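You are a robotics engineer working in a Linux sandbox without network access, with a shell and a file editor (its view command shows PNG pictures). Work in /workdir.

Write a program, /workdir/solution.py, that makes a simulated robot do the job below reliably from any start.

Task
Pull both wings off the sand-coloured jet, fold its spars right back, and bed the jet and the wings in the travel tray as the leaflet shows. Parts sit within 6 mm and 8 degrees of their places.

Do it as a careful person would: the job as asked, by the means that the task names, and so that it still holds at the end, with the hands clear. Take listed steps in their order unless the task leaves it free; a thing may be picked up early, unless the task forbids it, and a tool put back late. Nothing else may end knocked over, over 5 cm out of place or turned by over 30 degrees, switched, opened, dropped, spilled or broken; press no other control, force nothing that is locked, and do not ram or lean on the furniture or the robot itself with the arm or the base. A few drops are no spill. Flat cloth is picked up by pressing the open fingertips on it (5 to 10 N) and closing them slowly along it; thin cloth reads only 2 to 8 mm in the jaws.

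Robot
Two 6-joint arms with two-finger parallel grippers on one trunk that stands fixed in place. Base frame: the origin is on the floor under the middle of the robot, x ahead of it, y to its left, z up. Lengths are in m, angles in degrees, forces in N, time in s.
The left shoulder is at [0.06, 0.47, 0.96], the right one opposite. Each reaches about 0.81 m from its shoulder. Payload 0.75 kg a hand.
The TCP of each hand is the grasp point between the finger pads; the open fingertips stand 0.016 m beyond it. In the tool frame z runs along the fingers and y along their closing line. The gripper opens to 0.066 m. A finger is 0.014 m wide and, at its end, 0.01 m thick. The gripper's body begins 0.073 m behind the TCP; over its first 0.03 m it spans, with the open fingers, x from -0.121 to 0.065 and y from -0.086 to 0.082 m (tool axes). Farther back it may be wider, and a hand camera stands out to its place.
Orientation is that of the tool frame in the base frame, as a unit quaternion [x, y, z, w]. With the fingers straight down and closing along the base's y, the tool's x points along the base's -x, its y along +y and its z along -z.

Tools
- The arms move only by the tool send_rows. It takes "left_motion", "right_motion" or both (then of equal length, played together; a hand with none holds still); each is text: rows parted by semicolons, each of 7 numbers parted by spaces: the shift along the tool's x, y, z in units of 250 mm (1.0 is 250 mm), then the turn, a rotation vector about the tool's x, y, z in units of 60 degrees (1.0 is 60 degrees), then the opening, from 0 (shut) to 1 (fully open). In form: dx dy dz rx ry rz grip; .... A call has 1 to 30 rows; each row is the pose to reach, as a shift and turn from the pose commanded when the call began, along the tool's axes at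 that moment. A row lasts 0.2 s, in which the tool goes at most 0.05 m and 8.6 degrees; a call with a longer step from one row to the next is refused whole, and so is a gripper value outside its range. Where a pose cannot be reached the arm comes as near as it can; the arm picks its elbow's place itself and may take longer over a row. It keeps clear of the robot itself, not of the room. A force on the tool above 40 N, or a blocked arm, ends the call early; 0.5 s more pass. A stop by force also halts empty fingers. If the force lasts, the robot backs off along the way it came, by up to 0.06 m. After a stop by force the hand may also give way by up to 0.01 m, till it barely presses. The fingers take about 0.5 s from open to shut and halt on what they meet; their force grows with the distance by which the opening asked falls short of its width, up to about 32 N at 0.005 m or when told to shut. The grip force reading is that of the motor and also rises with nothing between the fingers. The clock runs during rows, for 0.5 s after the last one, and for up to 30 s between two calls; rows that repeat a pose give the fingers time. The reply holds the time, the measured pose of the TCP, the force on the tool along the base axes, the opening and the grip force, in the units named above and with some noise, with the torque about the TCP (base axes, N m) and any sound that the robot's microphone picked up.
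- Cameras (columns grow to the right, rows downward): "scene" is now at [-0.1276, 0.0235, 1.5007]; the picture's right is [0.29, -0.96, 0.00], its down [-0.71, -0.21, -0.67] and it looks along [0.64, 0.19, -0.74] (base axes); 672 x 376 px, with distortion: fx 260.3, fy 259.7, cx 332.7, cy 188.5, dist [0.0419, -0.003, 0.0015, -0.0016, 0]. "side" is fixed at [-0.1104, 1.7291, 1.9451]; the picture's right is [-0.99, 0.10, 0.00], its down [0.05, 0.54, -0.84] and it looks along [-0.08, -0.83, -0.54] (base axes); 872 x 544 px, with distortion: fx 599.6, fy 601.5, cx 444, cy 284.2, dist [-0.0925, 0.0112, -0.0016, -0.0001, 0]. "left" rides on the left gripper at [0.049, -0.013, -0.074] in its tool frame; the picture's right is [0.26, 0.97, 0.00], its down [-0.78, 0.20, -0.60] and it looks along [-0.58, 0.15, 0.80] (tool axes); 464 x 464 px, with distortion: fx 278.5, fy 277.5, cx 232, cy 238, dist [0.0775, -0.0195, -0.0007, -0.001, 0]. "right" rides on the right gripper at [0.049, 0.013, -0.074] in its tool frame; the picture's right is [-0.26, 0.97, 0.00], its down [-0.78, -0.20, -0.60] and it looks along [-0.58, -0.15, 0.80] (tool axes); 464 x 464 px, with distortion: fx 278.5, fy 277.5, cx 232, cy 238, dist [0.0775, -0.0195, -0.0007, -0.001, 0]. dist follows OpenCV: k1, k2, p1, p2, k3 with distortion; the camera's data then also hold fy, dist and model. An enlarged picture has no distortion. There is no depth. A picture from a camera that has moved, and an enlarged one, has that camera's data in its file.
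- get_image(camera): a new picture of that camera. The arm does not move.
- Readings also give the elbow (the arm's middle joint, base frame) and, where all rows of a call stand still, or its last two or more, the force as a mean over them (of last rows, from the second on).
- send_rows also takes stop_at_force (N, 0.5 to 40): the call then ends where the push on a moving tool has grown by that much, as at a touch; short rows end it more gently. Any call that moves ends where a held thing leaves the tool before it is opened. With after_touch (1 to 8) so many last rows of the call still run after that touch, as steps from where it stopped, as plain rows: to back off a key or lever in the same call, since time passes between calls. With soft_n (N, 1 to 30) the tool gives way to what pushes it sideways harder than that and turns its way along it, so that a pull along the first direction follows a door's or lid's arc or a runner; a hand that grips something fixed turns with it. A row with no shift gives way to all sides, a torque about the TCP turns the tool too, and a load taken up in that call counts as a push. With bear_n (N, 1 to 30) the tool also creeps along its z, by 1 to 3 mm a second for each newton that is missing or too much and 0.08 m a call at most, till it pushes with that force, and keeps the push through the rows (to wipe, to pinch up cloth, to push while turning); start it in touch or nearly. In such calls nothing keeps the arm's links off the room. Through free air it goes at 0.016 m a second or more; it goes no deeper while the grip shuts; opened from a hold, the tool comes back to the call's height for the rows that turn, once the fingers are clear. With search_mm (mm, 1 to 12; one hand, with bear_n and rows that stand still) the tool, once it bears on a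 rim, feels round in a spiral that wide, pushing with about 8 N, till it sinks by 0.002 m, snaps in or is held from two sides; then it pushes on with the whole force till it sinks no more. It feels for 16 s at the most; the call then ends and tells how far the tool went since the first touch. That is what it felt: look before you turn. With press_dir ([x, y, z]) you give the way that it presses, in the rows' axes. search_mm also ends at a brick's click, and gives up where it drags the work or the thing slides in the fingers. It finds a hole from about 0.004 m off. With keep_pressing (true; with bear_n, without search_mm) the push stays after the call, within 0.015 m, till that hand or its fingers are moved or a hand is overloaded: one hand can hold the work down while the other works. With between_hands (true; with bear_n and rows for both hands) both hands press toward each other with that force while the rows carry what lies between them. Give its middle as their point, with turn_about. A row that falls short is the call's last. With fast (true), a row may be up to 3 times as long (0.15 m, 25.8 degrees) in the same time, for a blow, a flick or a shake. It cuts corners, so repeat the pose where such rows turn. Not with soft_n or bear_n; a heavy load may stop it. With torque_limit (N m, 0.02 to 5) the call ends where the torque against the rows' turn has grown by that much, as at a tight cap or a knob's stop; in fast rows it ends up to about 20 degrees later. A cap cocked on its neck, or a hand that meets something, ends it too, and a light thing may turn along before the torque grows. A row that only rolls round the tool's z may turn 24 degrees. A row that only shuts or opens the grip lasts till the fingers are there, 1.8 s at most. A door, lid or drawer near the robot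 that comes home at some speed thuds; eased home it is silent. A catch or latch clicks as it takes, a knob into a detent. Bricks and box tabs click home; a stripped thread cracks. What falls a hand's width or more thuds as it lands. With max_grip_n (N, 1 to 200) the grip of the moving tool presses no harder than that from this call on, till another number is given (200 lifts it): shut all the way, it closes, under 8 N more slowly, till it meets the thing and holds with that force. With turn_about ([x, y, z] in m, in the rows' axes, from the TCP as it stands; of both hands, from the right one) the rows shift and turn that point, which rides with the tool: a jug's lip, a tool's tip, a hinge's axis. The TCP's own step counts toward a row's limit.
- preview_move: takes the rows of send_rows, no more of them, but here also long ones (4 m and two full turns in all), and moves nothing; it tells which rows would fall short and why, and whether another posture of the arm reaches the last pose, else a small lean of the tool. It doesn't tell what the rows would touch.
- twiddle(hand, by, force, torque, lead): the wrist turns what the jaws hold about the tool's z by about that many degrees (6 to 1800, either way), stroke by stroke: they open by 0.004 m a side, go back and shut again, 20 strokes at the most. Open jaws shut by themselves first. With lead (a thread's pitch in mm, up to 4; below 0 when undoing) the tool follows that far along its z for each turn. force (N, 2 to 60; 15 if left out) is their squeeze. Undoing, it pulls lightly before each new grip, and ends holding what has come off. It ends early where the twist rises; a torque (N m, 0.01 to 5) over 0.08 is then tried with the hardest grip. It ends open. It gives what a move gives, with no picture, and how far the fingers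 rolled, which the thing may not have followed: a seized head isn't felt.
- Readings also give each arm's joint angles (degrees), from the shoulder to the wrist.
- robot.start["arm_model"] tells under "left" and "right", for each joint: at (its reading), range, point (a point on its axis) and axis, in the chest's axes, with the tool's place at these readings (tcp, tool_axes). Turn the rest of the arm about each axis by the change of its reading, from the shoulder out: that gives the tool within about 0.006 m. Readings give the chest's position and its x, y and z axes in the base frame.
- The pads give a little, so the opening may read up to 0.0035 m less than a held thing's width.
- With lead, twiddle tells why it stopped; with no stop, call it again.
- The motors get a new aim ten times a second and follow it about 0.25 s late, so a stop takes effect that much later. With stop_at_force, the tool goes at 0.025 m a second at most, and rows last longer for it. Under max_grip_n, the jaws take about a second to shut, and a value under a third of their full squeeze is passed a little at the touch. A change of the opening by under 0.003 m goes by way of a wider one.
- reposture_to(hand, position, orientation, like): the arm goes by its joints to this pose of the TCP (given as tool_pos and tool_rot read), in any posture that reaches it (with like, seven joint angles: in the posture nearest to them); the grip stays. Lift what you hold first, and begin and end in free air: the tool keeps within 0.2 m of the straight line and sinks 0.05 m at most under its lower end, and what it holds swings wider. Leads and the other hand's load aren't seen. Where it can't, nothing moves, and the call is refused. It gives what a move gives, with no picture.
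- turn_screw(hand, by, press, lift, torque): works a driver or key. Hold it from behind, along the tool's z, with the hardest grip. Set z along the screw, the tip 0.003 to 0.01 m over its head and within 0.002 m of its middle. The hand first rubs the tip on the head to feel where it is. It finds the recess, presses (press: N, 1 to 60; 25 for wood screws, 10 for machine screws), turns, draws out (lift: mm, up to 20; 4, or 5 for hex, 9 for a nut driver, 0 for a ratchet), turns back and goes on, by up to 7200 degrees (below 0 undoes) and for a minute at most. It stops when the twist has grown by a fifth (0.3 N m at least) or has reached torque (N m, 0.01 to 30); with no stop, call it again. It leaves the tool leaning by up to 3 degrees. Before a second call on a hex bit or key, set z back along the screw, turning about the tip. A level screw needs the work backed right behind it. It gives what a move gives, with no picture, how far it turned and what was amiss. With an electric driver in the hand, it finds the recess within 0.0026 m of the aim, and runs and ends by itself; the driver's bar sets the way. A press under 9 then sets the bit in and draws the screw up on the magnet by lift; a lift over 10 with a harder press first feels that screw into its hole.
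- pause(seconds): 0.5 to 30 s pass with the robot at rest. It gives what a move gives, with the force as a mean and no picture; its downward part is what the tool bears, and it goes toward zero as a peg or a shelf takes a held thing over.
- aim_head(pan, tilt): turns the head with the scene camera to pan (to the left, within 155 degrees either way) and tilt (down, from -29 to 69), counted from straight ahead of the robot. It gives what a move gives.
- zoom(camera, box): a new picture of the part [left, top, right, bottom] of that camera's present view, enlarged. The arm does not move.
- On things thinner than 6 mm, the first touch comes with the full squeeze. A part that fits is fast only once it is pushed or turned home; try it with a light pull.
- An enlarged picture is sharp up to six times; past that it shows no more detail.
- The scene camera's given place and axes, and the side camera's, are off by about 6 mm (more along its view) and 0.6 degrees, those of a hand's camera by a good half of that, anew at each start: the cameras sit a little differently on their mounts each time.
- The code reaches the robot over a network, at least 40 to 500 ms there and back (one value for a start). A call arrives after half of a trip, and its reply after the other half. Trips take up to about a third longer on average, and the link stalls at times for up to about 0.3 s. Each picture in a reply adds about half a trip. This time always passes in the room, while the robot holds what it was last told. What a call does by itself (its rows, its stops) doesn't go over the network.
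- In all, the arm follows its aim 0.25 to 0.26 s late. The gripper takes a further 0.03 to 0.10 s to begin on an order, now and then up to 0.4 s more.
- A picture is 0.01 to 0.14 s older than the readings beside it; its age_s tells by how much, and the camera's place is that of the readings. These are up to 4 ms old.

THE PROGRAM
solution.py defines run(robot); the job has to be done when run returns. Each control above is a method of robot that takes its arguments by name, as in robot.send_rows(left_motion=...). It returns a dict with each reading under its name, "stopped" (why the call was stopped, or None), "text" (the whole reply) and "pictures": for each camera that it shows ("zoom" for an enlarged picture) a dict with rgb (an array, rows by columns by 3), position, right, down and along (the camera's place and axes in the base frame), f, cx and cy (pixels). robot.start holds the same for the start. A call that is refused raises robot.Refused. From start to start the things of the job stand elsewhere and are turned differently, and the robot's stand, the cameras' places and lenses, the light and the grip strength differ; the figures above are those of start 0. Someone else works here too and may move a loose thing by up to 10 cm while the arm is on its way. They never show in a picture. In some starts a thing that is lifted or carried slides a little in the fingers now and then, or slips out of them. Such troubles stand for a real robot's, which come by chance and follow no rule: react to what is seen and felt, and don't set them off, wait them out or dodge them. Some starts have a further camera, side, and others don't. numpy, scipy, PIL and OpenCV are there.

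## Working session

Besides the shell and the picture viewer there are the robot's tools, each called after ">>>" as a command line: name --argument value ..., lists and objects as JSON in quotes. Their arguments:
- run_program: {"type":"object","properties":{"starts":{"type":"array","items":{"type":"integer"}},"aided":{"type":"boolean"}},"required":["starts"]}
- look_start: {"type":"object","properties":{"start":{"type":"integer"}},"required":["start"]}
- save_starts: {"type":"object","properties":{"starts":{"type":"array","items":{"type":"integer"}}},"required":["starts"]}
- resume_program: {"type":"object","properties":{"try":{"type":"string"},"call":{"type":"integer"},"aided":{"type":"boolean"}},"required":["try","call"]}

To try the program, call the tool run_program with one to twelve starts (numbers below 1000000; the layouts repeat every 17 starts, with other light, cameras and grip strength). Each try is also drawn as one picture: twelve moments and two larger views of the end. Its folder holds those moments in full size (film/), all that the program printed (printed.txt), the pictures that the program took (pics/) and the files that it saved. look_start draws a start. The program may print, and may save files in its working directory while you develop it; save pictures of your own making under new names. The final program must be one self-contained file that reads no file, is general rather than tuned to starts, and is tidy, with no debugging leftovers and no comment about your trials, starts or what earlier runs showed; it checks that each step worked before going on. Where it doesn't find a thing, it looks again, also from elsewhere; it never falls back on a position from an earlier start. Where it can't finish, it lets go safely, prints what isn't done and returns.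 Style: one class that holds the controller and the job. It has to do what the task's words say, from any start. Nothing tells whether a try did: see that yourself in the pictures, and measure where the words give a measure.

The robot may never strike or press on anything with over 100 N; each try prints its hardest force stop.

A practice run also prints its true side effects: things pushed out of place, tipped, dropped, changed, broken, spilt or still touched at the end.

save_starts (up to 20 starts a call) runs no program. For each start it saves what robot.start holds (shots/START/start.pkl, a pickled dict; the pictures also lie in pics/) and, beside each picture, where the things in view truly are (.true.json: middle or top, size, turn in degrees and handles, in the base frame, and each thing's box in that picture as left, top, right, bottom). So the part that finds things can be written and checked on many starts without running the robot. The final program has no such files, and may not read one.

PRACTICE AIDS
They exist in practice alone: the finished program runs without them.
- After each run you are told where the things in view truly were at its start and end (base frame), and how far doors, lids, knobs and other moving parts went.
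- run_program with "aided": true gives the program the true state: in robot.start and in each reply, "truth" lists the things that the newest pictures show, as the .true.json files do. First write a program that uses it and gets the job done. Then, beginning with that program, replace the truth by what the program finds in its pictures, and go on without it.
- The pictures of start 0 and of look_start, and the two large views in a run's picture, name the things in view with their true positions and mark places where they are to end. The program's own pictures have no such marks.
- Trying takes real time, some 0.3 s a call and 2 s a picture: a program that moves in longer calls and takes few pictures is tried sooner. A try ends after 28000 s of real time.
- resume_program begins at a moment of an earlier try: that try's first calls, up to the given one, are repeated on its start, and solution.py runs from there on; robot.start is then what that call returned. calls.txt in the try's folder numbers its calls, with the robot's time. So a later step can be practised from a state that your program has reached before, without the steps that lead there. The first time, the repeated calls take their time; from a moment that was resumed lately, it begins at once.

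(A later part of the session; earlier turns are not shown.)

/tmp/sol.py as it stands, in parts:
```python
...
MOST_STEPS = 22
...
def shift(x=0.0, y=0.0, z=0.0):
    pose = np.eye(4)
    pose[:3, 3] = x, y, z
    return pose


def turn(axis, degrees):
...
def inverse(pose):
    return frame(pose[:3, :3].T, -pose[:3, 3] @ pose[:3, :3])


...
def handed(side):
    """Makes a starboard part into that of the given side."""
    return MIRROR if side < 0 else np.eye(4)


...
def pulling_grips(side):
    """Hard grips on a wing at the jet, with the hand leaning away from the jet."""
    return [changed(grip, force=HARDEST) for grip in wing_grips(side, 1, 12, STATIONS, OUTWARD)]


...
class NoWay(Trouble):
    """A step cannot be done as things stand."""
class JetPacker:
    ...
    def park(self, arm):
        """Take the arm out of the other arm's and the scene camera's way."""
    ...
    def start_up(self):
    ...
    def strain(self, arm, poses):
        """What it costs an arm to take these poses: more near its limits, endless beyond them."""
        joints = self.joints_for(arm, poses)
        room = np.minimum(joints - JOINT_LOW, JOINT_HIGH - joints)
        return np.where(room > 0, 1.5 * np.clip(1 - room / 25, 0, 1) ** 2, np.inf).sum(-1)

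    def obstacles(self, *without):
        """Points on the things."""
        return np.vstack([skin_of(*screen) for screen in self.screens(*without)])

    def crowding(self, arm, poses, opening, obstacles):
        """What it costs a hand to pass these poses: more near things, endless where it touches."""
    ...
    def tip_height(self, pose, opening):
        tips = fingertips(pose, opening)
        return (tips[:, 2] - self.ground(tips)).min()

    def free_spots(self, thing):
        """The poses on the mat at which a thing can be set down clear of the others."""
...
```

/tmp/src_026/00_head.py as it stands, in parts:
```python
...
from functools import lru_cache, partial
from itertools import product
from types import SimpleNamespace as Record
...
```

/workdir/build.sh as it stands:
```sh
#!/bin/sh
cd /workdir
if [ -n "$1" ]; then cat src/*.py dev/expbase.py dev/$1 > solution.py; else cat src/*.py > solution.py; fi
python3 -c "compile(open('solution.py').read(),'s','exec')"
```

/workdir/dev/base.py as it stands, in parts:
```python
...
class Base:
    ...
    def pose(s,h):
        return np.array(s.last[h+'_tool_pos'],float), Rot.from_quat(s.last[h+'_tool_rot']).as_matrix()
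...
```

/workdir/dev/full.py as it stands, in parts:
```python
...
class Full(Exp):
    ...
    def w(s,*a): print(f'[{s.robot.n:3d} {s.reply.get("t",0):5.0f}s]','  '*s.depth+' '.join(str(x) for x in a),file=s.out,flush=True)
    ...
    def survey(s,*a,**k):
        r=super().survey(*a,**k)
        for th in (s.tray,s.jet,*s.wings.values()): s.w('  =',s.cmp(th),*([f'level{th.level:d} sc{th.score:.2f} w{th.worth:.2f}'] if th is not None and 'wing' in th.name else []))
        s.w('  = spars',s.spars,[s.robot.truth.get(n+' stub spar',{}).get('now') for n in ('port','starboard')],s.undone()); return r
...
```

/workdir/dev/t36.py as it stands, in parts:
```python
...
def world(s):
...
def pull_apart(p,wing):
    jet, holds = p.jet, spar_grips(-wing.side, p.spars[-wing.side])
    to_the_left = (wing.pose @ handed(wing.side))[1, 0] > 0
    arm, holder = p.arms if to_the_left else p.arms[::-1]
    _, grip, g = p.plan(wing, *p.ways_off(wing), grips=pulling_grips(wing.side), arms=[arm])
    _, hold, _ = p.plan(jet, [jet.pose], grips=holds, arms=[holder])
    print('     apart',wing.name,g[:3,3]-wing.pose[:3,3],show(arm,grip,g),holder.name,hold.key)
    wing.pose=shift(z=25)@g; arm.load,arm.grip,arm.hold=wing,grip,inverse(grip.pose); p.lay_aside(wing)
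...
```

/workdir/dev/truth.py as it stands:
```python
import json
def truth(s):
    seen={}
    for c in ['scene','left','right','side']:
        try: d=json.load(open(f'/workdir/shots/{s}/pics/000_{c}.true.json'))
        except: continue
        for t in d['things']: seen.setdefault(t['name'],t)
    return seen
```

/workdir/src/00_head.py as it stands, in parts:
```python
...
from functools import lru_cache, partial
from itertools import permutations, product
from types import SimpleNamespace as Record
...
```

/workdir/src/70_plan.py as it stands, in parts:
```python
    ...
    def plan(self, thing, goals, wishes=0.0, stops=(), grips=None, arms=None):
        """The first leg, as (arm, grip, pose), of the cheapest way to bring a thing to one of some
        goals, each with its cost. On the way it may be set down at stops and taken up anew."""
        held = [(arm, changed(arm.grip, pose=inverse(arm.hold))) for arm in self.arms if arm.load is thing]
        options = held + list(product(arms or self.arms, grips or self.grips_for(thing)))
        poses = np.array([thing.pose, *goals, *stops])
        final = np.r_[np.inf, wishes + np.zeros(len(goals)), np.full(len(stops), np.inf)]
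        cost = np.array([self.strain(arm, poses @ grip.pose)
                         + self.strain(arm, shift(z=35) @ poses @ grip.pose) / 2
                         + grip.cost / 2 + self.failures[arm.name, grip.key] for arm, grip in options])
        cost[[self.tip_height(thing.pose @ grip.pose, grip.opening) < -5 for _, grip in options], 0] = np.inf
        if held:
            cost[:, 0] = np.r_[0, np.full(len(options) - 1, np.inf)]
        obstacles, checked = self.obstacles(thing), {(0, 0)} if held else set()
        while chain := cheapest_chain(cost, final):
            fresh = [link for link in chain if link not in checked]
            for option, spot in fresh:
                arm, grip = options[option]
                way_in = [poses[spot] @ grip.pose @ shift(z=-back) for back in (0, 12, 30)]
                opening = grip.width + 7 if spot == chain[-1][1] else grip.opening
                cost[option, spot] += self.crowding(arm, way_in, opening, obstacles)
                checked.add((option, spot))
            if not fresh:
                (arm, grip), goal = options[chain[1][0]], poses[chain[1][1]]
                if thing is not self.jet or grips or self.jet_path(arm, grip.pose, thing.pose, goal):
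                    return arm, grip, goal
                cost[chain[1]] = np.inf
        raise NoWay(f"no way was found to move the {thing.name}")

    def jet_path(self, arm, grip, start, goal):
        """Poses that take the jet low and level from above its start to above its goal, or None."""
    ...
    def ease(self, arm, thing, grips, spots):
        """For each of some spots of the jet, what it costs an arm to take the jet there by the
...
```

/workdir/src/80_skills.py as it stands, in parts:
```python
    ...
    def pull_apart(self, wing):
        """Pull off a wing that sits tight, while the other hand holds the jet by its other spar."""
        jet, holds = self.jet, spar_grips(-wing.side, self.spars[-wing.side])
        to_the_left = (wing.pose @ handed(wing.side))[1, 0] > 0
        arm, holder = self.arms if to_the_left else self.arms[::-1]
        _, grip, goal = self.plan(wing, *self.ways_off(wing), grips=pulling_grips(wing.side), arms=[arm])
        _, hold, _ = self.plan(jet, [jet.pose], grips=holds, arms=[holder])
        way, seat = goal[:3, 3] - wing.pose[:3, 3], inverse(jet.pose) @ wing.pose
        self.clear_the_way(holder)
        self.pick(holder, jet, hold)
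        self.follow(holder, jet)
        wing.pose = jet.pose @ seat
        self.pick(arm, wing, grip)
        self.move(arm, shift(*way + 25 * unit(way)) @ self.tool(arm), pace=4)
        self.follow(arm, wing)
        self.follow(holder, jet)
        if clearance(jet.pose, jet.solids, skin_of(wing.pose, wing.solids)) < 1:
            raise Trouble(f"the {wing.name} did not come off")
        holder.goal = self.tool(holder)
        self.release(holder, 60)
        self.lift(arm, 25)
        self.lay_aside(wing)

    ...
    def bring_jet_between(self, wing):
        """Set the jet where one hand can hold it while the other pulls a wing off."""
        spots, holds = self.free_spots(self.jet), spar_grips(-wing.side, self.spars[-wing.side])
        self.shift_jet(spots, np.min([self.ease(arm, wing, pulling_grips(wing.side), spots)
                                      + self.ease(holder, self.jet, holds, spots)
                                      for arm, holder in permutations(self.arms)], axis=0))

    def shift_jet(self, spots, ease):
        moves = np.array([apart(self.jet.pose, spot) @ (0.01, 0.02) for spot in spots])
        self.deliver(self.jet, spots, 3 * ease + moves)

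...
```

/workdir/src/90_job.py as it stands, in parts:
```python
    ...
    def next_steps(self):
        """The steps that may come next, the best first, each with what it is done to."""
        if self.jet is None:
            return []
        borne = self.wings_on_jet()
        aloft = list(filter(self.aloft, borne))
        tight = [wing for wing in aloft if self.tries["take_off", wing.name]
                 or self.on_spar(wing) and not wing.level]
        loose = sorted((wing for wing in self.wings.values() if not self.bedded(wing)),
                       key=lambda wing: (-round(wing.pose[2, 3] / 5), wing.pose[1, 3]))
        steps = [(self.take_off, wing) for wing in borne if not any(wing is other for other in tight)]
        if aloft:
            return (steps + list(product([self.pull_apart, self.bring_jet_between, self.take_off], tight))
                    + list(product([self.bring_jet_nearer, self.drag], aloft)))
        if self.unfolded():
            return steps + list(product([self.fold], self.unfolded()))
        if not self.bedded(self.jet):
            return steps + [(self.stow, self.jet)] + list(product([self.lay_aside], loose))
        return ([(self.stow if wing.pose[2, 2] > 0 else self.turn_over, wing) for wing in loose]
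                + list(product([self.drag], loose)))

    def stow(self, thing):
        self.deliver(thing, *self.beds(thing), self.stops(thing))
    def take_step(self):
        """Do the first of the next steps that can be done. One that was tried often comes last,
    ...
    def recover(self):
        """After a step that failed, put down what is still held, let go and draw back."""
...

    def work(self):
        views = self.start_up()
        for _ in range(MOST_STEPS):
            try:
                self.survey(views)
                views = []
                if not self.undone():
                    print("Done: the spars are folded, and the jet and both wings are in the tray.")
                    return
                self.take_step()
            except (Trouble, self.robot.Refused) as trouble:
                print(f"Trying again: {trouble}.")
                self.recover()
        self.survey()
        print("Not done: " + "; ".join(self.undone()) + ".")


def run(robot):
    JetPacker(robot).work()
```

```bash
cd /workdir/dev; cat > t47.py <<'E'
from t36 import *
p=world(13); w=p.wings[1]; print(w.pose, p.jet.pose)
p=world(0); w=p.wings[1]
p.jet.pose=shift(-60,160,0)@turn('z',-90)
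for grip in pulling_grips(1):
  for arm in p.arms:
    arm.load,arm.grip,arm.hold=w,grip,inverse(grip.pose)
    spots=p.free_spots(w)
    c=p.strain(arm,spots@grip.pose)+p.strain(arm,shift(z=35)@spots@grip.pose)
    ok=np.isfinite(c); obs=p.obstacles(w)
    cr=[p.crowding(arm,[s@grip.pose@shift(z=-b) for b in (0,12,30)],grip.width+7,obs) for s in spots[ok][::max(1,ok.sum()//20)]]
    print(arm.name,grip.key,len(spots),ok.sum(),np.isfinite(cr).sum(),p.tip_height(spots[0]@grip.pose,grip.width)); arm.load=None
E
python3 t47.py
```

```text
[[  1.  -0.   0. 137.]
 [  0.   1.  -0. 168.]
 [  0.   0.   1.  12.]
 [  0.   0.   0.   1.]] [[  0.   1.   0. 115.]
 [ -1.   0.   0. 259.]
 [  0.  -0.   1.  -2.]
 [  0.   0.   0.   1.]]
left (1, -30, -42, -1) 2614 1275 12 -8.69130606358189
right (1, -30, -42, -1) 2614 9 0 -8.69130606358189
left (1, -30, -42, 1) 2614 1358 0 -8.69130606358189
right (1, -30, -42, 1) 2614 9 0 -8.69130606358189
left (1, -30, -30, -1) 2614 1595 16 -6.999999999995001
right (1, -30, -30, -1) 2614 6 0 -6.999999999995001
left (1, -30, -30, 1) 2614 1670 10 -6.999999999995001
right (1, -30, -30, 1) 2614 6 0 -6.999999999995001
left (1, -20, -42, -1) 2614 1257 13 -8.69130606358189
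right (1, -20, -42, -1) 2614 12 0 -8.69130606358189
left (1, -20, -42, 1) 2614 1332 0 -8.69130606358189
right (1, -20, -42, 1) 2614 11 0 -8.69130606358189
left (1, -20, -30, -1) 2614 1572 13 -6.999999999995001
right (1, -20, -30, -1) 2614 8 0 -6.999999999995001
left (1, -20, -30, 1) 2614 1642 11 -6.999999999995001
right (1, -20, -30, 1) 2614 8 0 -6.999999999995001
left (1, -8, -42, -1) 2614 1227 13 -8.69130606358189
right (1, -8, -42, -1) 2614 18 0 -8.69130606358189
left (1, -8, -42, 1) 2614 1291 0 -8.69130606358189
right (1, -8, -42, 1) 2614 16 0 -8.69130606358189
left (1, -8, -30, -1) 2614 1555 11 -6.999999999995001
right (1, -8, -30, -1) 2614 9 0 -6.999999999995001
left (1, -8, -30, 1) 2614 1617 13 -6.999999999995001
right (1, -8, -30, 1) 2614 9 0 -6.999999999995001
left (1, 5, -42, -1) 2614 1193 14 -8.69130606358189
right (1, 5, -42, -1) 2614 24 0 -8.69130606358189
left (1, 5, -42, 1) 2614 1248 0 -8.69130606358189
right (1, 5, -42, 1) 2614 21 0 -8.69130606358189
left (1, 5, -30, -1) 2614 1521 13 -6.999999999995001
right (1, 5, -30, -1) 2614 15 2 -6.999999999995001
left (1, 5, -30, 1) 2614 1578 12 -6.999999999995001
right (1, 5, -30, 1) 2614 14 0 -6.999999999995001
left (1, 22, -42, -1) 2614 1168 12 -8.69130606358189
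right (1, 22, -42, -1) 2614 35 0 -8.69130606358189
left (1, 22, -42, 1) 2614 1207 0 -8.69130606358189
right (1, 22, -42, 1) 2614 30 0 -8.69130606358189
left (1, 22, -30, -1) 2614 1476 16 -6.999999999995001
right (1, 22, -30, -1) 2614 22 1 -6.999999999995001
left (1, 22, -30, 1) 2614 1529 9 -6.999999999995001
right (1, 22, -30, 1) 2614 20 0 -6.999999999995001
```

```bash
cd /workdir; python3 - <<'E'
def sub(f,a,b):
    s=open(f).read(); assert s.count(a)==1,(f,a,s.count(a)); open(f,'w').write(s.replace(a,b))
sub('src/70_plan.py','''            if not fresh:
                (arm, grip), goal = options[chain[1][0]], poses[chain[1][1]]
                if thing is not self.jet or grips or self.jet_path(arm, grip.pose, thing.pose, goal):
                    return arm, grip, goal
                cost[chain[1]] = np.inf
''','''            if fresh:
                continue
            for (option, start), (_, end) in zip(chain[::2], chain[1::2]):
                arm, grip = options[option]
                if thing is self.jet and start != end and not self.jet_path(arm, grip.pose, *poses[[start, end]]):
                    cost[option, end if start == 0 else start] = np.inf
                    break
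            else:
                return *options[chain[0][0]], poses[chain[1][1]]
''')
sub('src/70_plan.py','if thing is self.jet and start != end and not','if thing is self.jet and not grips and not')
sub('src/80_skills.py','''        to_the_left = (wing.pose @ handed(wing.side))[1, 0] > 0
        arm, holder = self.arms if to_the_left else self.arms[::-1]
''','''        arm, holder = self.arms
''')
sub('src/80_skills.py','''        """Pull off a wing that sits tight, while the other hand holds the jet by its other spar."""
        jet, holds''','''        """Pull a tight wing off to the left, while the right hand holds the jet by its other spar."""
        if (wing.pose @ handed(wing.side))[1, 0] < 0.5:
            raise NoWay(f"the {wing.name} does not point to the left")
        jet, holds''')
sub('src/80_skills.py','''        self.shift_jet(spots, np.min([self.ease(arm, wing, pulling_grips(wing.side), spots)
                                      + self.ease(holder, self.jet, holds, spots)
                                      for arm, holder in permutations(self.arms)], axis=0))
''','''        spots = spots[(spots @ inverse(self.jet.pose) @ wing.pose @ handed(wing.side))[:, 1, 0] > 0.6]
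        self.shift_jet(spots, self.ease(self.left, wing, pulling_grips(wing.side), spots)
                       + self.ease(self.right, self.jet, holds, spots))
''')
sub('src/00_head.py','from itertools import permutations, product','from itertools import product')
sub('src/90_job.py','''                + list(product([self.drag], loose)))

    def stow''','''                + list(product([self.lay_aside], (wing for wing in loose if not wing.level)))
                + list(product([self.drag], loose)))

    def stow''')
sub('dev/t36.py','''    to_the_left = (wing.pose @ handed(wing.side))[1, 0] > 0
    arm, holder = p.arms if to_the_left else p.arms[::-1]
''','''    if (wing.pose @ handed(wing.side))[1, 0] < 0.5: raise NoWay('x')
    arm, holder = p.arms
''')
E
cd dev; for s in 0 15; do python3 t36.py $s > /tmp/t36_$s.txt 2>&1 & done; wait; cat /tmp/t36_{0,15}.txt
```

```text
0 [505.   0.]
    NOWAY pull_apart x
     jet l(-1, -20, 1)->[-60. 180.   0.]75 0.1s
     apart starboard wing [26. 99.  0.] l(-8, -30, -1)->[ 30. 359.  44.]87 t3 right (-1, -19, -42, -1)
     starboard wing l(-8, -30, -1)->[-60. 380.   2.]75 0.7s
     fingers jet left lean 12 [62. -3.  0.]
     fingers jet left lean 0 [ 55. -24.   0.]
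     jet l(1, -20, 1)->[-80. 180.   0.]-60 1.5s
     jet r(1, 35, -1)->[ -20. -215.    7.]0 0.2s
     port wing l(-8, 0, -1)->[-120.   80.    2.]-105 2.4s
     port wing r(5, 25, -1)->[-90. -84.  20.]-90 1.5s
     starboard wing l(-8, 0, -1)->[-120.   80.    2.]90 1.5s
     starboard wing r(5, 25, 1)->[ 50. -84.  20.]90 1.1s
15 [ 505. -100.]
     off port wing [-28.  10.   2.] l(5, -15, -1)->[-125.  153.   51.]17 t4
     port wing l(5, -15, -1)->[-60. 380.   2.]60 0.6s
    NOWAY pull_apart x
     jet l(-1, -20, 1)->[-80. 280.   0.]60 0.2s
     apart starboard wing [15. 64.  0.] l(-8, -30, -1)->[ 48. 433.  46.]88 t11 right (-1, -19, -30, 1)
     starboard wing l(-8, -30, -1)->[ 40. 380.   2.]120 1.1s
     fingers jet left lean 12 [ 54. -23.   0.]
     fingers jet left lean 0 [ 49. -39.   0.]
     jet l(1, -20, 1)->[-100.  320.    0.]0 0.7s
     jet r(-1, 35, 1)->[ -20. -215.    7.]0 0.3s
     port wing l(-8, 0, -1)->[-120.  140.    2.]-105 3.1s
     port wing r(-8, 18, -1)->[-90. -84.  20.]-90 1.6s
     starboard wing l(5, 0, -1)->[-120.  140.    2.]90 1.8s
     starboard wing r(-8, 18, 1)->[ 50. -84.  20.]90 1.4s
```

```bash
cd /workdir; python3 - <<'E'
def sub(f,a,b):
    s=open(f).read(); assert s.count(a)==1,(f,a,s.count(a)); open(f,'w').write(s.replace(a,b))
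s=open('src/90_job.py').read()
i=s.index('    def work(self):'); j=s.index('def run(robot)')
s=s[:i]+'''    def work(self):
        """Look and do the next step, till the job is seen to be done or the steps are used up."""
        undone, views = ["the board was not made out"], None
        for steps_left in reversed(range(MOST_STEPS + 1)):
            try:
                views = self.start_up() if views is None else []
                self.survey(views)
                undone = self.undone()
                if not undone or not steps_left:
                    break
                self.take_step()
            except (Trouble, self.robot.Refused) as trouble:
                print(f"A step failed: {trouble}.")
                self.recover()
        for arm in self.arms:
            self.park(arm)
        print(f"Not done: {'; '.join(undone)}." if undone else
              "Done: the spars are folded, and the jet and both wings are in the tray.")


'''+s[j:]
open('src/90_job.py','w').write(s)
E
./build.sh full.py; cp -r src /tmp/src_027
```

```text
(no output)
```

>>> run_program --starts '[17,15,1,3,13,14,9,7]' --aided true

```text
start 17: the program ran to its end; ended at 1891 s after 689 calls; force stops 0; side effects: none; picture: runs/027_start17/film.png
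truly, at the start (base frame, m): sand-coloured jet middle [0.551, 0.23, 0.8], turned -102.0 degrees; sand-coloured port wing middle [0.394, 0.167, 0.753], turned -97.0 degrees; sand-coloured starboard wing middle [0.635, 0.169, 0.794], turned -90.0 degrees; travel board middle [0.505, 0.0, 0.747], turned -90.0 degrees; port stub spar middle [0.462, 0.199, 0.797], turned to 0.0 degrees (shut 48.0, open 0.0); travel tray middle [0.485, -0.215, 0.763], turned -90.0 degrees
truly, at the end (base frame, m): sand-coloured jet middle [0.422, 0.252, 0.8], turned -49.0 degrees; sand-coloured port wing middle [0.367, 0.155, 0.753], turned -81.0 degrees; sand-coloured starboard wing middle [0.526, 0.298, 0.753], turned -13.0 degrees; starboard stub spar middle [0.519, 0.258, 0.797], turned to 24.7 degrees (shut 48.0, open 0.0); port stub spar middle [0.399, 0.159, 0.797], turned to 14.6 degrees (shut 48.0, open 0.0); travel tray middle [0.487, -0.216, 0.763], turned -91.0 degrees
truly, parts that move: port stub spar turns from 48 (shut) to 0 (open) degrees: 0 at the start, 0 to 18.8 on the way, 14.6 at the end; starboard stub spar turns from 48 (shut) to 0 (open) degrees: 0 at the start, 0 to 24.7 on the way, 24.7 at the end
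 one
A step failed: the left arm halted: stopped in row 23 (left hand): the arm was blocked; the commanded pose is now the measured one.
  444 drag NoWay the starboard wing is out of reach
  444 pull_apart NoWay no way was found to move the starboard wing
  456 take_off Trouble the starboard wing sits tight
A step failed: the starboard wing sits tight.
  471 drag NoWay the starboard wing is out of reach
  471 pull_apart NoWay no way was found to move the starboard wing
  484 take_off Trouble the starboard wing sits tight
A step failed: the starboard wing sits tight.
  498 drag NoWay the starboard wing is out of reach
  498 pull_apart NoWay no way was found to move the starboard wing
  505 pick Trouble the fingers missed the starboard wing
A step failed: the fingers missed the starboard wing.
  519 drag NoWay the starboard wing is out of reach
  519 pull_apart NoWay no way was found to move the starboard wing
  528 pick Trouble the fingers missed the starboard wing
A step failed: the fingers missed the starboard wing.
  541 drag NoWay the starboard wing is out of reach
  541 pull_apart NoWay no way was found to move the starboard wing
  572 drag NoWay the starboard wing is out of reach
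  572 pull_apart NoWay no way was found to move the starboard wing
  572 bring_jet_between NoWay no way was found to move the jet
  579 pick Trouble the fingers missed the starboard wing
A step failed: the fingers missed the starboard wing.
  592 drag NoWay the starboard wing is out of reach
  592 pull_apart NoWay no way was found to move the starboard wing
  592 bring_jet_between NoWay no way was found to move the jet
  600 pick Trouble the fingers missed the starboard wing
A step failed: the fingers missed the starboard wing.
  613 drag NoWay the starboard wing is out of reach
  613 pull_apart NoWay no way was found to move the starboard wing
  613 bring_jet_between NoWay no way was found to move the jet
  625 take_off Trouble the starboard wing sits tight
A step failed: the starboard wing sits tight.
  657 pull_apart NoWay no way was found to move the jet
  657 drag NoWay the starboard wing is out of reach
  657 bring_jet_between NoWay no way was found to move the jet
  664 pick Trouble the fingers missed the starboard wing
A step failed: the fingers missed the starboard wing.
Not done: the port spar is not folded; the starboard spar is not folded; the jet is not in its bed; the port wing is not in its bed; the starboard wing is not in its bed.
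calls 689 wall 2253 cpu 339

start 15: the program ran to its end; ended at 3239 s after 774 calls; force stops 0; side effects: none; picture: runs/027_start15/film.png
truly, at the start (base frame, m): sand-coloured jet middle [0.55, 0.168, 0.8], turned -111.0 degrees; sand-coloured port wing middle [0.408, 0.043, 0.8], turned -73.0 degrees; sand-coloured starboard wing middle [0.655, 0.07, 0.796], turned -82.0 degrees; travel board middle [0.505, -0.1, 0.747], turned -90.0 degrees; travel tray middle [0.485, -0.315, 0.763], turned -90.0 degrees; port stub spar middle [0.457, 0.152, 0.797], turned to 0.0 degrees (shut 48.0, open 0.0); starboard stub spar middle [0.608, 0.093, 0.797], turned to 3.3 degrees (shut 48.0, open 0.0)
truly, at the end (base frame, m): sand-coloured jet middle [0.35, 0.158, 0.797], turned -87.0 degrees; sand-coloured port wing middle [0.213, 0.038, 0.049], turned -81.0 degrees; sand-coloured starboard wing middle [0.49, 0.074, 0.805], turned -71.0 degrees; travel tray middle [0.486, -0.315, 0.763], turned -90.0 degrees; port stub spar middle [0.271, 0.107, 0.784], turned to 0.3 degrees (shut 48.0, open 0.0)
truly, parts that move: port stub spar turns from 48 (shut) to 0 (open) degrees: 0 at the start, 0 to 0.3 on the way, 0.3 at the end; starboard stub spar turns from 48 (shut) to 0 (open) degrees: 3.3 at the start, 3.3 to 48 on the way, 48 at the end
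  63 take_off Trouble the port wing sits tight
A step failed: the port wing sits tight.
  86 pull_apart NoWay the port wing does not point to the left
  86 pull_apart NoWay the starboard wing does not point to the left
  86 bring_jet_between NoWay no way was found to move the jet
  137 pull_apart NoWay no way was found to move the starboard wing
  148 pick Trouble the fingers missed the starboard wing
A step failed: the fingers missed the starboard wing.
  171 pull_apart NoWay the starboard wing does not point to the left
  182 take_off Trouble the left arm halted: stopped in row 13 (left hand): the held thing left the tool; the commanded pose is now the measured one
A step failed: the left arm halted: stopped in row 13 (left hand): the held thing left the tool; the commanded pose is now the measured one.
A step failed: no step can be done as things seem to lie.
A step failed: no step can be done as things seem to lie.
A step failed: no step can be done as things seem to lie.
A step failed: no step can be done as things seem to lie.
A step failed: no step can be done as things seem to lie.
A step failed: no step can be done as things seem to lie.
A step failed: no step can be done as things seem to lie.
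A step failed: no step can be done as things seem to lie.
A step failed: no step can be done as things seem to lie.
A step failed: no step can be done as things seem to lie.
A step failed: no step can be done as things seem to lie.
A step failed: no step can be done as things seem to lie.
A step failed: no step can be done as things seem to lie.
A step failed: no step can be done as things seem to lie.
A step failed: no step can be done as things seem to lie.
A step failed: no step can be done as things seem to lie.
A step failed: no step can be done as things seem to lie.
A step failed: no step can be done as things seem to lie.
Not done: the jet was not found.
calls 774 wall 3275 cpu 565

start 1: the program ran to its end; ended at 944 s after 398 calls; force stops 2, the hardest at 40 N; side effects: none; picture: runs/027_start1/film.png
truly, at the start (base frame, m): sand-coloured jet middle [0.497, 0.241, 0.8], turned -35.0 degrees; sand-coloured port wing middle [0.345, 0.119, 0.753], turned -90.0 degrees; sand-coloured starboard wing middle [0.581, 0.118, 0.792], turned -88.0 degrees; travel board middle [0.455, -0.05, 0.747], turned -90.0 degrees; travel tray middle [0.435, -0.265, 0.763], turned -90.0 degrees; port stub spar middle [0.49, 0.146, 0.797], turned to 0.0 degrees (shut 48.0, open 0.0)
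truly, at the end (base frame, m): sand-coloured jet middle [0.448, -0.245, 0.806], turned -91.0 degrees; sand-coloured port wing middle [0.379, -0.113, 0.772], turned 179.0 degrees; sand-coloured starboard wing middle [0.519, -0.114, 0.772], turned -1.0 degrees; port stub spar middle [0.379, -0.31, 0.803], turned to 48.0 degrees (shut 48.0, open 0.0); starboard stub spar middle [0.517, -0.311, 0.803], turned to 47.9 degrees (shut 48.0, open 0.0); travel tray middle [0.448, -0.245, 0.763], turned -90.0 degrees
truly, parts that move: port stub spar turns from 48 (shut) to 0 (open) degrees: 0 at the start, 0 to 48 on the way, 48 at the end; starboard stub spar turns from 48 (shut) to 0 (open) degrees: 0 at the start, 0 to 48 on the way, 47.9 at the end
  46 take_off NoWay no way was found to move the starboard wing
  294 stow NoWay no way was found to move the port wing
  314 stow NoWay no way was found to move the port wing
  319 drag Trouble the right arm halted: stopped in row 19 (right hand): the force on the tool passed its limit at 40 N (the readings are from after the stop); the commanded pose is now the measured one
A step failed: the right arm halted: stopped in row 19 (right hand): the force on the tool passed its limit at 40 N (the readings are from after the stop); the commanded pose is now the measured one.
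Done: the spars are folded, and the jet and both wings are in the tray.
calls 398 wall 1199 cpu 137

start 3: the program ran to its end; ended at 580 s after 261 calls; force stops 0; side effects: none; picture: runs/027_start3/film.png
truly, at the start (base frame, m): sand-coloured jet middle [0.452, 0.217, 0.8], turned -98.0 degrees; sand-coloured port wing middle [0.347, 0.067, 0.808], turned -90.0 degrees; sand-coloured starboard wing middle [0.581, 0.068, 0.753], turned -87.0 degrees; port stub spar middle [0.364, 0.181, 0.797], turned to 0.0 degrees (shut 48.0, open 0.0); travel board middle [0.455, -0.1, 0.747], turned -90.0 degrees; starboard stub spar middle [0.526, 0.158, 0.797], turned to 0.0 degrees (shut 48.0, open 0.0); travel tray middle [0.435, -0.315, 0.763], turned -90.0 degrees
truly, at the end (base frame, m): sand-coloured jet middle [0.436, -0.313, 0.806], turned -90.0 degrees; sand-coloured port wing middle [0.366, -0.182, 0.772], turned 178.0 degrees; sand-coloured starboard wing middle [0.507, -0.181, 0.772], turned 0.0 degrees; port stub spar middle [0.367, -0.379, 0.803], turned to 47.8 degrees (shut 48.0, open 0.0); starboard stub spar middle [0.505, -0.378, 0.803], turned to 48.0 degrees (shut 48.0, open 0.0); travel tray middle [0.435, -0.315, 0.763], turned -90.0 degrees
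truly, parts that move: port stub spar turns from 48 (shut) to 0 (open) degrees: 0 at the start, 0 to 48 on the way, 47.8 at the end; starboard stub spar turns from 48 (shut) to 0 (open) degrees: 0 at the start, 0 to 48 on the way, 48 at the end
  64 set_wing_down Trouble the port wing is not where it should be
A step failed: the port wing is not where it should be.
Done: the spars are folded, and the jet and both wings are in the tray.
calls 261 wall 793 cpu 93

start 13: the program ran to its end; ended at 795 s after 359 calls; force stops 0; side effects: none; picture: runs/027_start13/film.png
truly, at the start (base frame, m): sand-coloured jet middle [0.575, 0.211, 0.796], turned -153.0 degrees; sand-coloured port wing middle [0.345, 0.119, 0.753], turned -90.0 degrees; sand-coloured starboard wing middle [0.592, 0.118, 0.762], turned -80.0 degrees; travel tray middle [0.435, -0.265, 0.763], turned -90.0 degrees; port stub spar middle [0.495, 0.262, 0.796], turned to -0.0 degrees (shut 48.0, open 0.0); travel board middle [0.455, -0.05, 0.747], turned -90.0 degrees; starboard stub spar middle [0.568, 0.116, 0.796], turned to -0.0 degrees (shut 48.0, open 0.0); travel leaflet middle [0.77, -0.229, 0.873], turned -89.0 degrees
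truly, at the end (base frame, m): sand-coloured jet middle [0.437, -0.265, 0.806], turned -90.0 degrees; sand-coloured port wing middle [0.364, -0.134, 0.772], turned 180.0 degrees; sand-coloured starboard wing middle [0.505, -0.132, 0.772], turned 0.0 degrees; port stub spar middle [0.367, -0.33, 0.803], turned to 47.9 degrees (shut 48.0, open 0.0); starboard stub spar middle [0.505, -0.33, 0.803], turned to 47.7 degrees (shut 48.0, open 0.0); travel tray middle [0.435, -0.265, 0.763], turned -90.0 degrees
truly, parts that move: port stub spar turns from 48 (shut) to 0 (open) degrees: -0 at the start, -0 to 48 on the way, 47.9 at the end; starboard stub spar turns from 48 (shut) to 0 (open) degrees: -0 at the start, -0 to 48 on the way, 47.7 at the end
  191 set_wing_down Trouble the left arm halted: stopped in row 9 (left hand): the held thing left the tool; the commanded pose is now the measured one
A step failed: the left arm halted: stopped in row 9 (left hand): the held thing left the tool; the commanded pose is now the measured one.
Done: the spars are folded, and the jet and both wings are in the tray.
calls 359 wall 1077 cpu 130

start 14: the program ran to its end; ended at 843 s after 362 calls; force stops 0; side effects: none; picture: runs/027_start14/film.png
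truly, at the start (base frame, m): sand-coloured jet middle [0.613, 0.272, 0.8], turned -123.0 degrees; sand-coloured port wing middle [0.393, 0.156, 0.753], turned -111.0 degrees; sand-coloured starboard wing middle [0.656, 0.159, 0.77], turned -97.0 degrees; port stub spar middle [0.518, 0.277, 0.797], turned to 0.0 degrees (shut 48.0, open 0.0); starboard stub spar middle [0.654, 0.187, 0.797], turned to 0.0 degrees (shut 48.0, open 0.0); travel board middle [0.505, 0.0, 0.747], turned -90.0 degrees; travel tray middle [0.485, -0.215, 0.763], turned -90.0 degrees
truly, at the end (base frame, m): sand-coloured jet middle [0.487, -0.214, 0.806], turned -90.0 degrees; sand-coloured port wing middle [0.417, -0.084, 0.772], turned 180.0 degrees; sand-coloured starboard wing middle [0.556, -0.083, 0.772], turned -1.0 degrees; port stub spar middle [0.418, -0.28, 0.803], turned to 48.0 degrees (shut 48.0, open 0.0); starboard stub spar middle [0.556, -0.28, 0.803], turned to 47.9 degrees (shut 48.0, open 0.0); travel tray middle [0.485, -0.215, 0.763], turned -90.0 degrees
truly, parts that move: port stub spar turns from 48 (shut) to 0 (open) degrees: 0 at the start, 0 to 48 on the way, 48 at the end; starboard stub spar turns from 48 (shut) to 0 (open) degrees: 0 at the start, 0 to 48 on the way, 47.9 at the end
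  47 take_off NoWay no way was found to move the starboard wing
  66 take_off NoWay no way was found to move the starboard wing
  88 take_off NoWay no way was found to move the starboard wing
Done: the spars are folded, and the jet and both wings are in the tray.
calls 362 wall 1096 cpu 123

start 9: the program ran to its end; ended at 1268 s after 472 calls; force stops 0; side effects: none; picture: runs/027_start9/film.png
truly, at the start (base frame, m): sand-coloured jet middle [0.574, 0.248, 0.8], turned -86.0 degrees; sand-coloured port wing middle [0.445, 0.118, 0.753], turned -84.0 degrees; sand-coloured starboard wing middle [0.717, 0.137, 0.753], turned -132.0 degrees; travel board middle [0.555, -0.05, 0.747], turned -90.0 degrees; travel tray middle [0.535, -0.265, 0.763], turned -90.0 degrees; port stub spar middle [0.496, 0.194, 0.797], turned to 0.0 degrees (shut 48.0, open 0.0)
truly, at the end (base frame, m): sand-coloured jet middle [0.538, -0.264, 0.806], turned -90.0 degrees; sand-coloured port wing middle [0.466, -0.134, 0.772], turned 180.0 degrees; sand-coloured starboard wing middle [0.607, -0.133, 0.772], turned -1.0 degrees; port stub spar middle [0.469, -0.33, 0.803], turned to 48.0 degrees (shut 48.0, open 0.0); starboard stub spar middle [0.606, -0.33, 0.803], turned to 48.0 degrees (shut 48.0, open 0.0); travel tray middle [0.536, -0.265, 0.763], turned -90.0 degrees
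truly, parts that move: port stub spar turns from 48 (shut) to 0 (open) degrees: 0 at the start, 0 to 48 on the way, 48 at the end; starboard stub spar turns from 48 (shut) to 0 (open) degrees: 0 at the start, 0 to 48 on the way, 48 at the end
  216 lift Trouble the right arm halted: stopped in row 7 (right hand): the held thing left the tool; the commanded pose is now the measured one
A step failed: the right arm halted: stopped in row 7 (right hand): the held thing left the tool; the commanded pose is now the measured one.
  324 stow NoWay no way was found to move the starboard wing
Done: the spars are folded, and the jet and both wings are in the tray.
calls 472 wall 1491 cpu 151

start 7: the program ran to its end; ended at 2109 s after 565 calls; force stops 0; side effects: none; picture: runs/027_start7/film.png
truly, at the start (base frame, m): sand-coloured jet middle [0.51, 0.254, 0.8], turned -105.0 degrees; sand-coloured port wing middle [0.391, 0.172, 0.803], turned -91.0 degrees; sand-coloured starboard wing middle [0.637, 0.17, 0.797], turned -97.0 degrees; port stub spar middle [0.419, 0.229, 0.797], turned to 0.0 degrees (shut 48.0, open 0.0); travel board middle [0.505, 0.0, 0.747], turned -90.0 degrees; travel tray middle [0.485, -0.215, 0.763], turned -90.0 degrees; starboard stub spar middle [0.576, 0.186, 0.797], turned to 1.5 degrees (shut 48.0, open 0.0)
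truly, at the end (base frame, m): sand-coloured jet middle [0.487, -0.215, 0.806], turned -91.0 degrees; sand-coloured port wing middle [0.416, -0.086, 0.772], turned 179.0 degrees; sand-coloured starboard wing middle [0.392, -0.085, 0.777], turned -48.0 degrees; port stub spar middle [0.417, -0.279, 0.803], turned to 48.0 degrees (shut 48.0, open 0.0); starboard stub spar middle [0.555, -0.281, 0.803], turned to 47.8 degrees (shut 48.0, open 0.0); travel tray middle [0.486, -0.217, 0.763], turned -90.0 degrees
truly, parts that move: port stub spar turns from 48 (shut) to 0 (open) degrees: 0 at the start, 0 to 48 on the way, 48 at the end; starboard stub spar turns from 48 (shut) to 0 (open) degrees: 1.5 at the start, 1.5 to 48 on the way, 47.8 at the end
  206 lift Trouble the starboard wing is not where it should be
A step failed: the starboard wing is not where it should be.
  227 turn_over Trouble the left arm halted: stopped in row 7 (left hand): the held thing left the tool; the commanded pose is now the measured one
A step failed: the left arm halted: stopped in row 7 (left hand): the held thing left the tool; the commanded pose is now the measured one.
A step failed: no step can be done as things seem to lie.
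A step failed: no step can be done as things seem to lie.
A step failed: no step can be done as things seem to lie.
A step failed: no step can be done as things seem to lie.
A step failed: no step can be done as things seem to lie.
A step failed: no step can be done as things seem to lie.
A step failed: no step can be done as things seem to lie.
A step failed: no step can be done as things seem to lie.
A step failed: no step can be done as things seem to lie.
A step failed: no step can be done as things seem to lie.
A step failed: no step can be done as things seem to lie.
A step failed: no step can be done as things seem to lie.
A step failed: no step can be done as things seem to lie.
A step failed: no step can be done as things seem to lie.
A step failed: no step can be done as things seem to lie.
Not done: the port wing is not in its bed; the starboard wing is not in its bed.
calls 565 wall 2378 cpu 559
```

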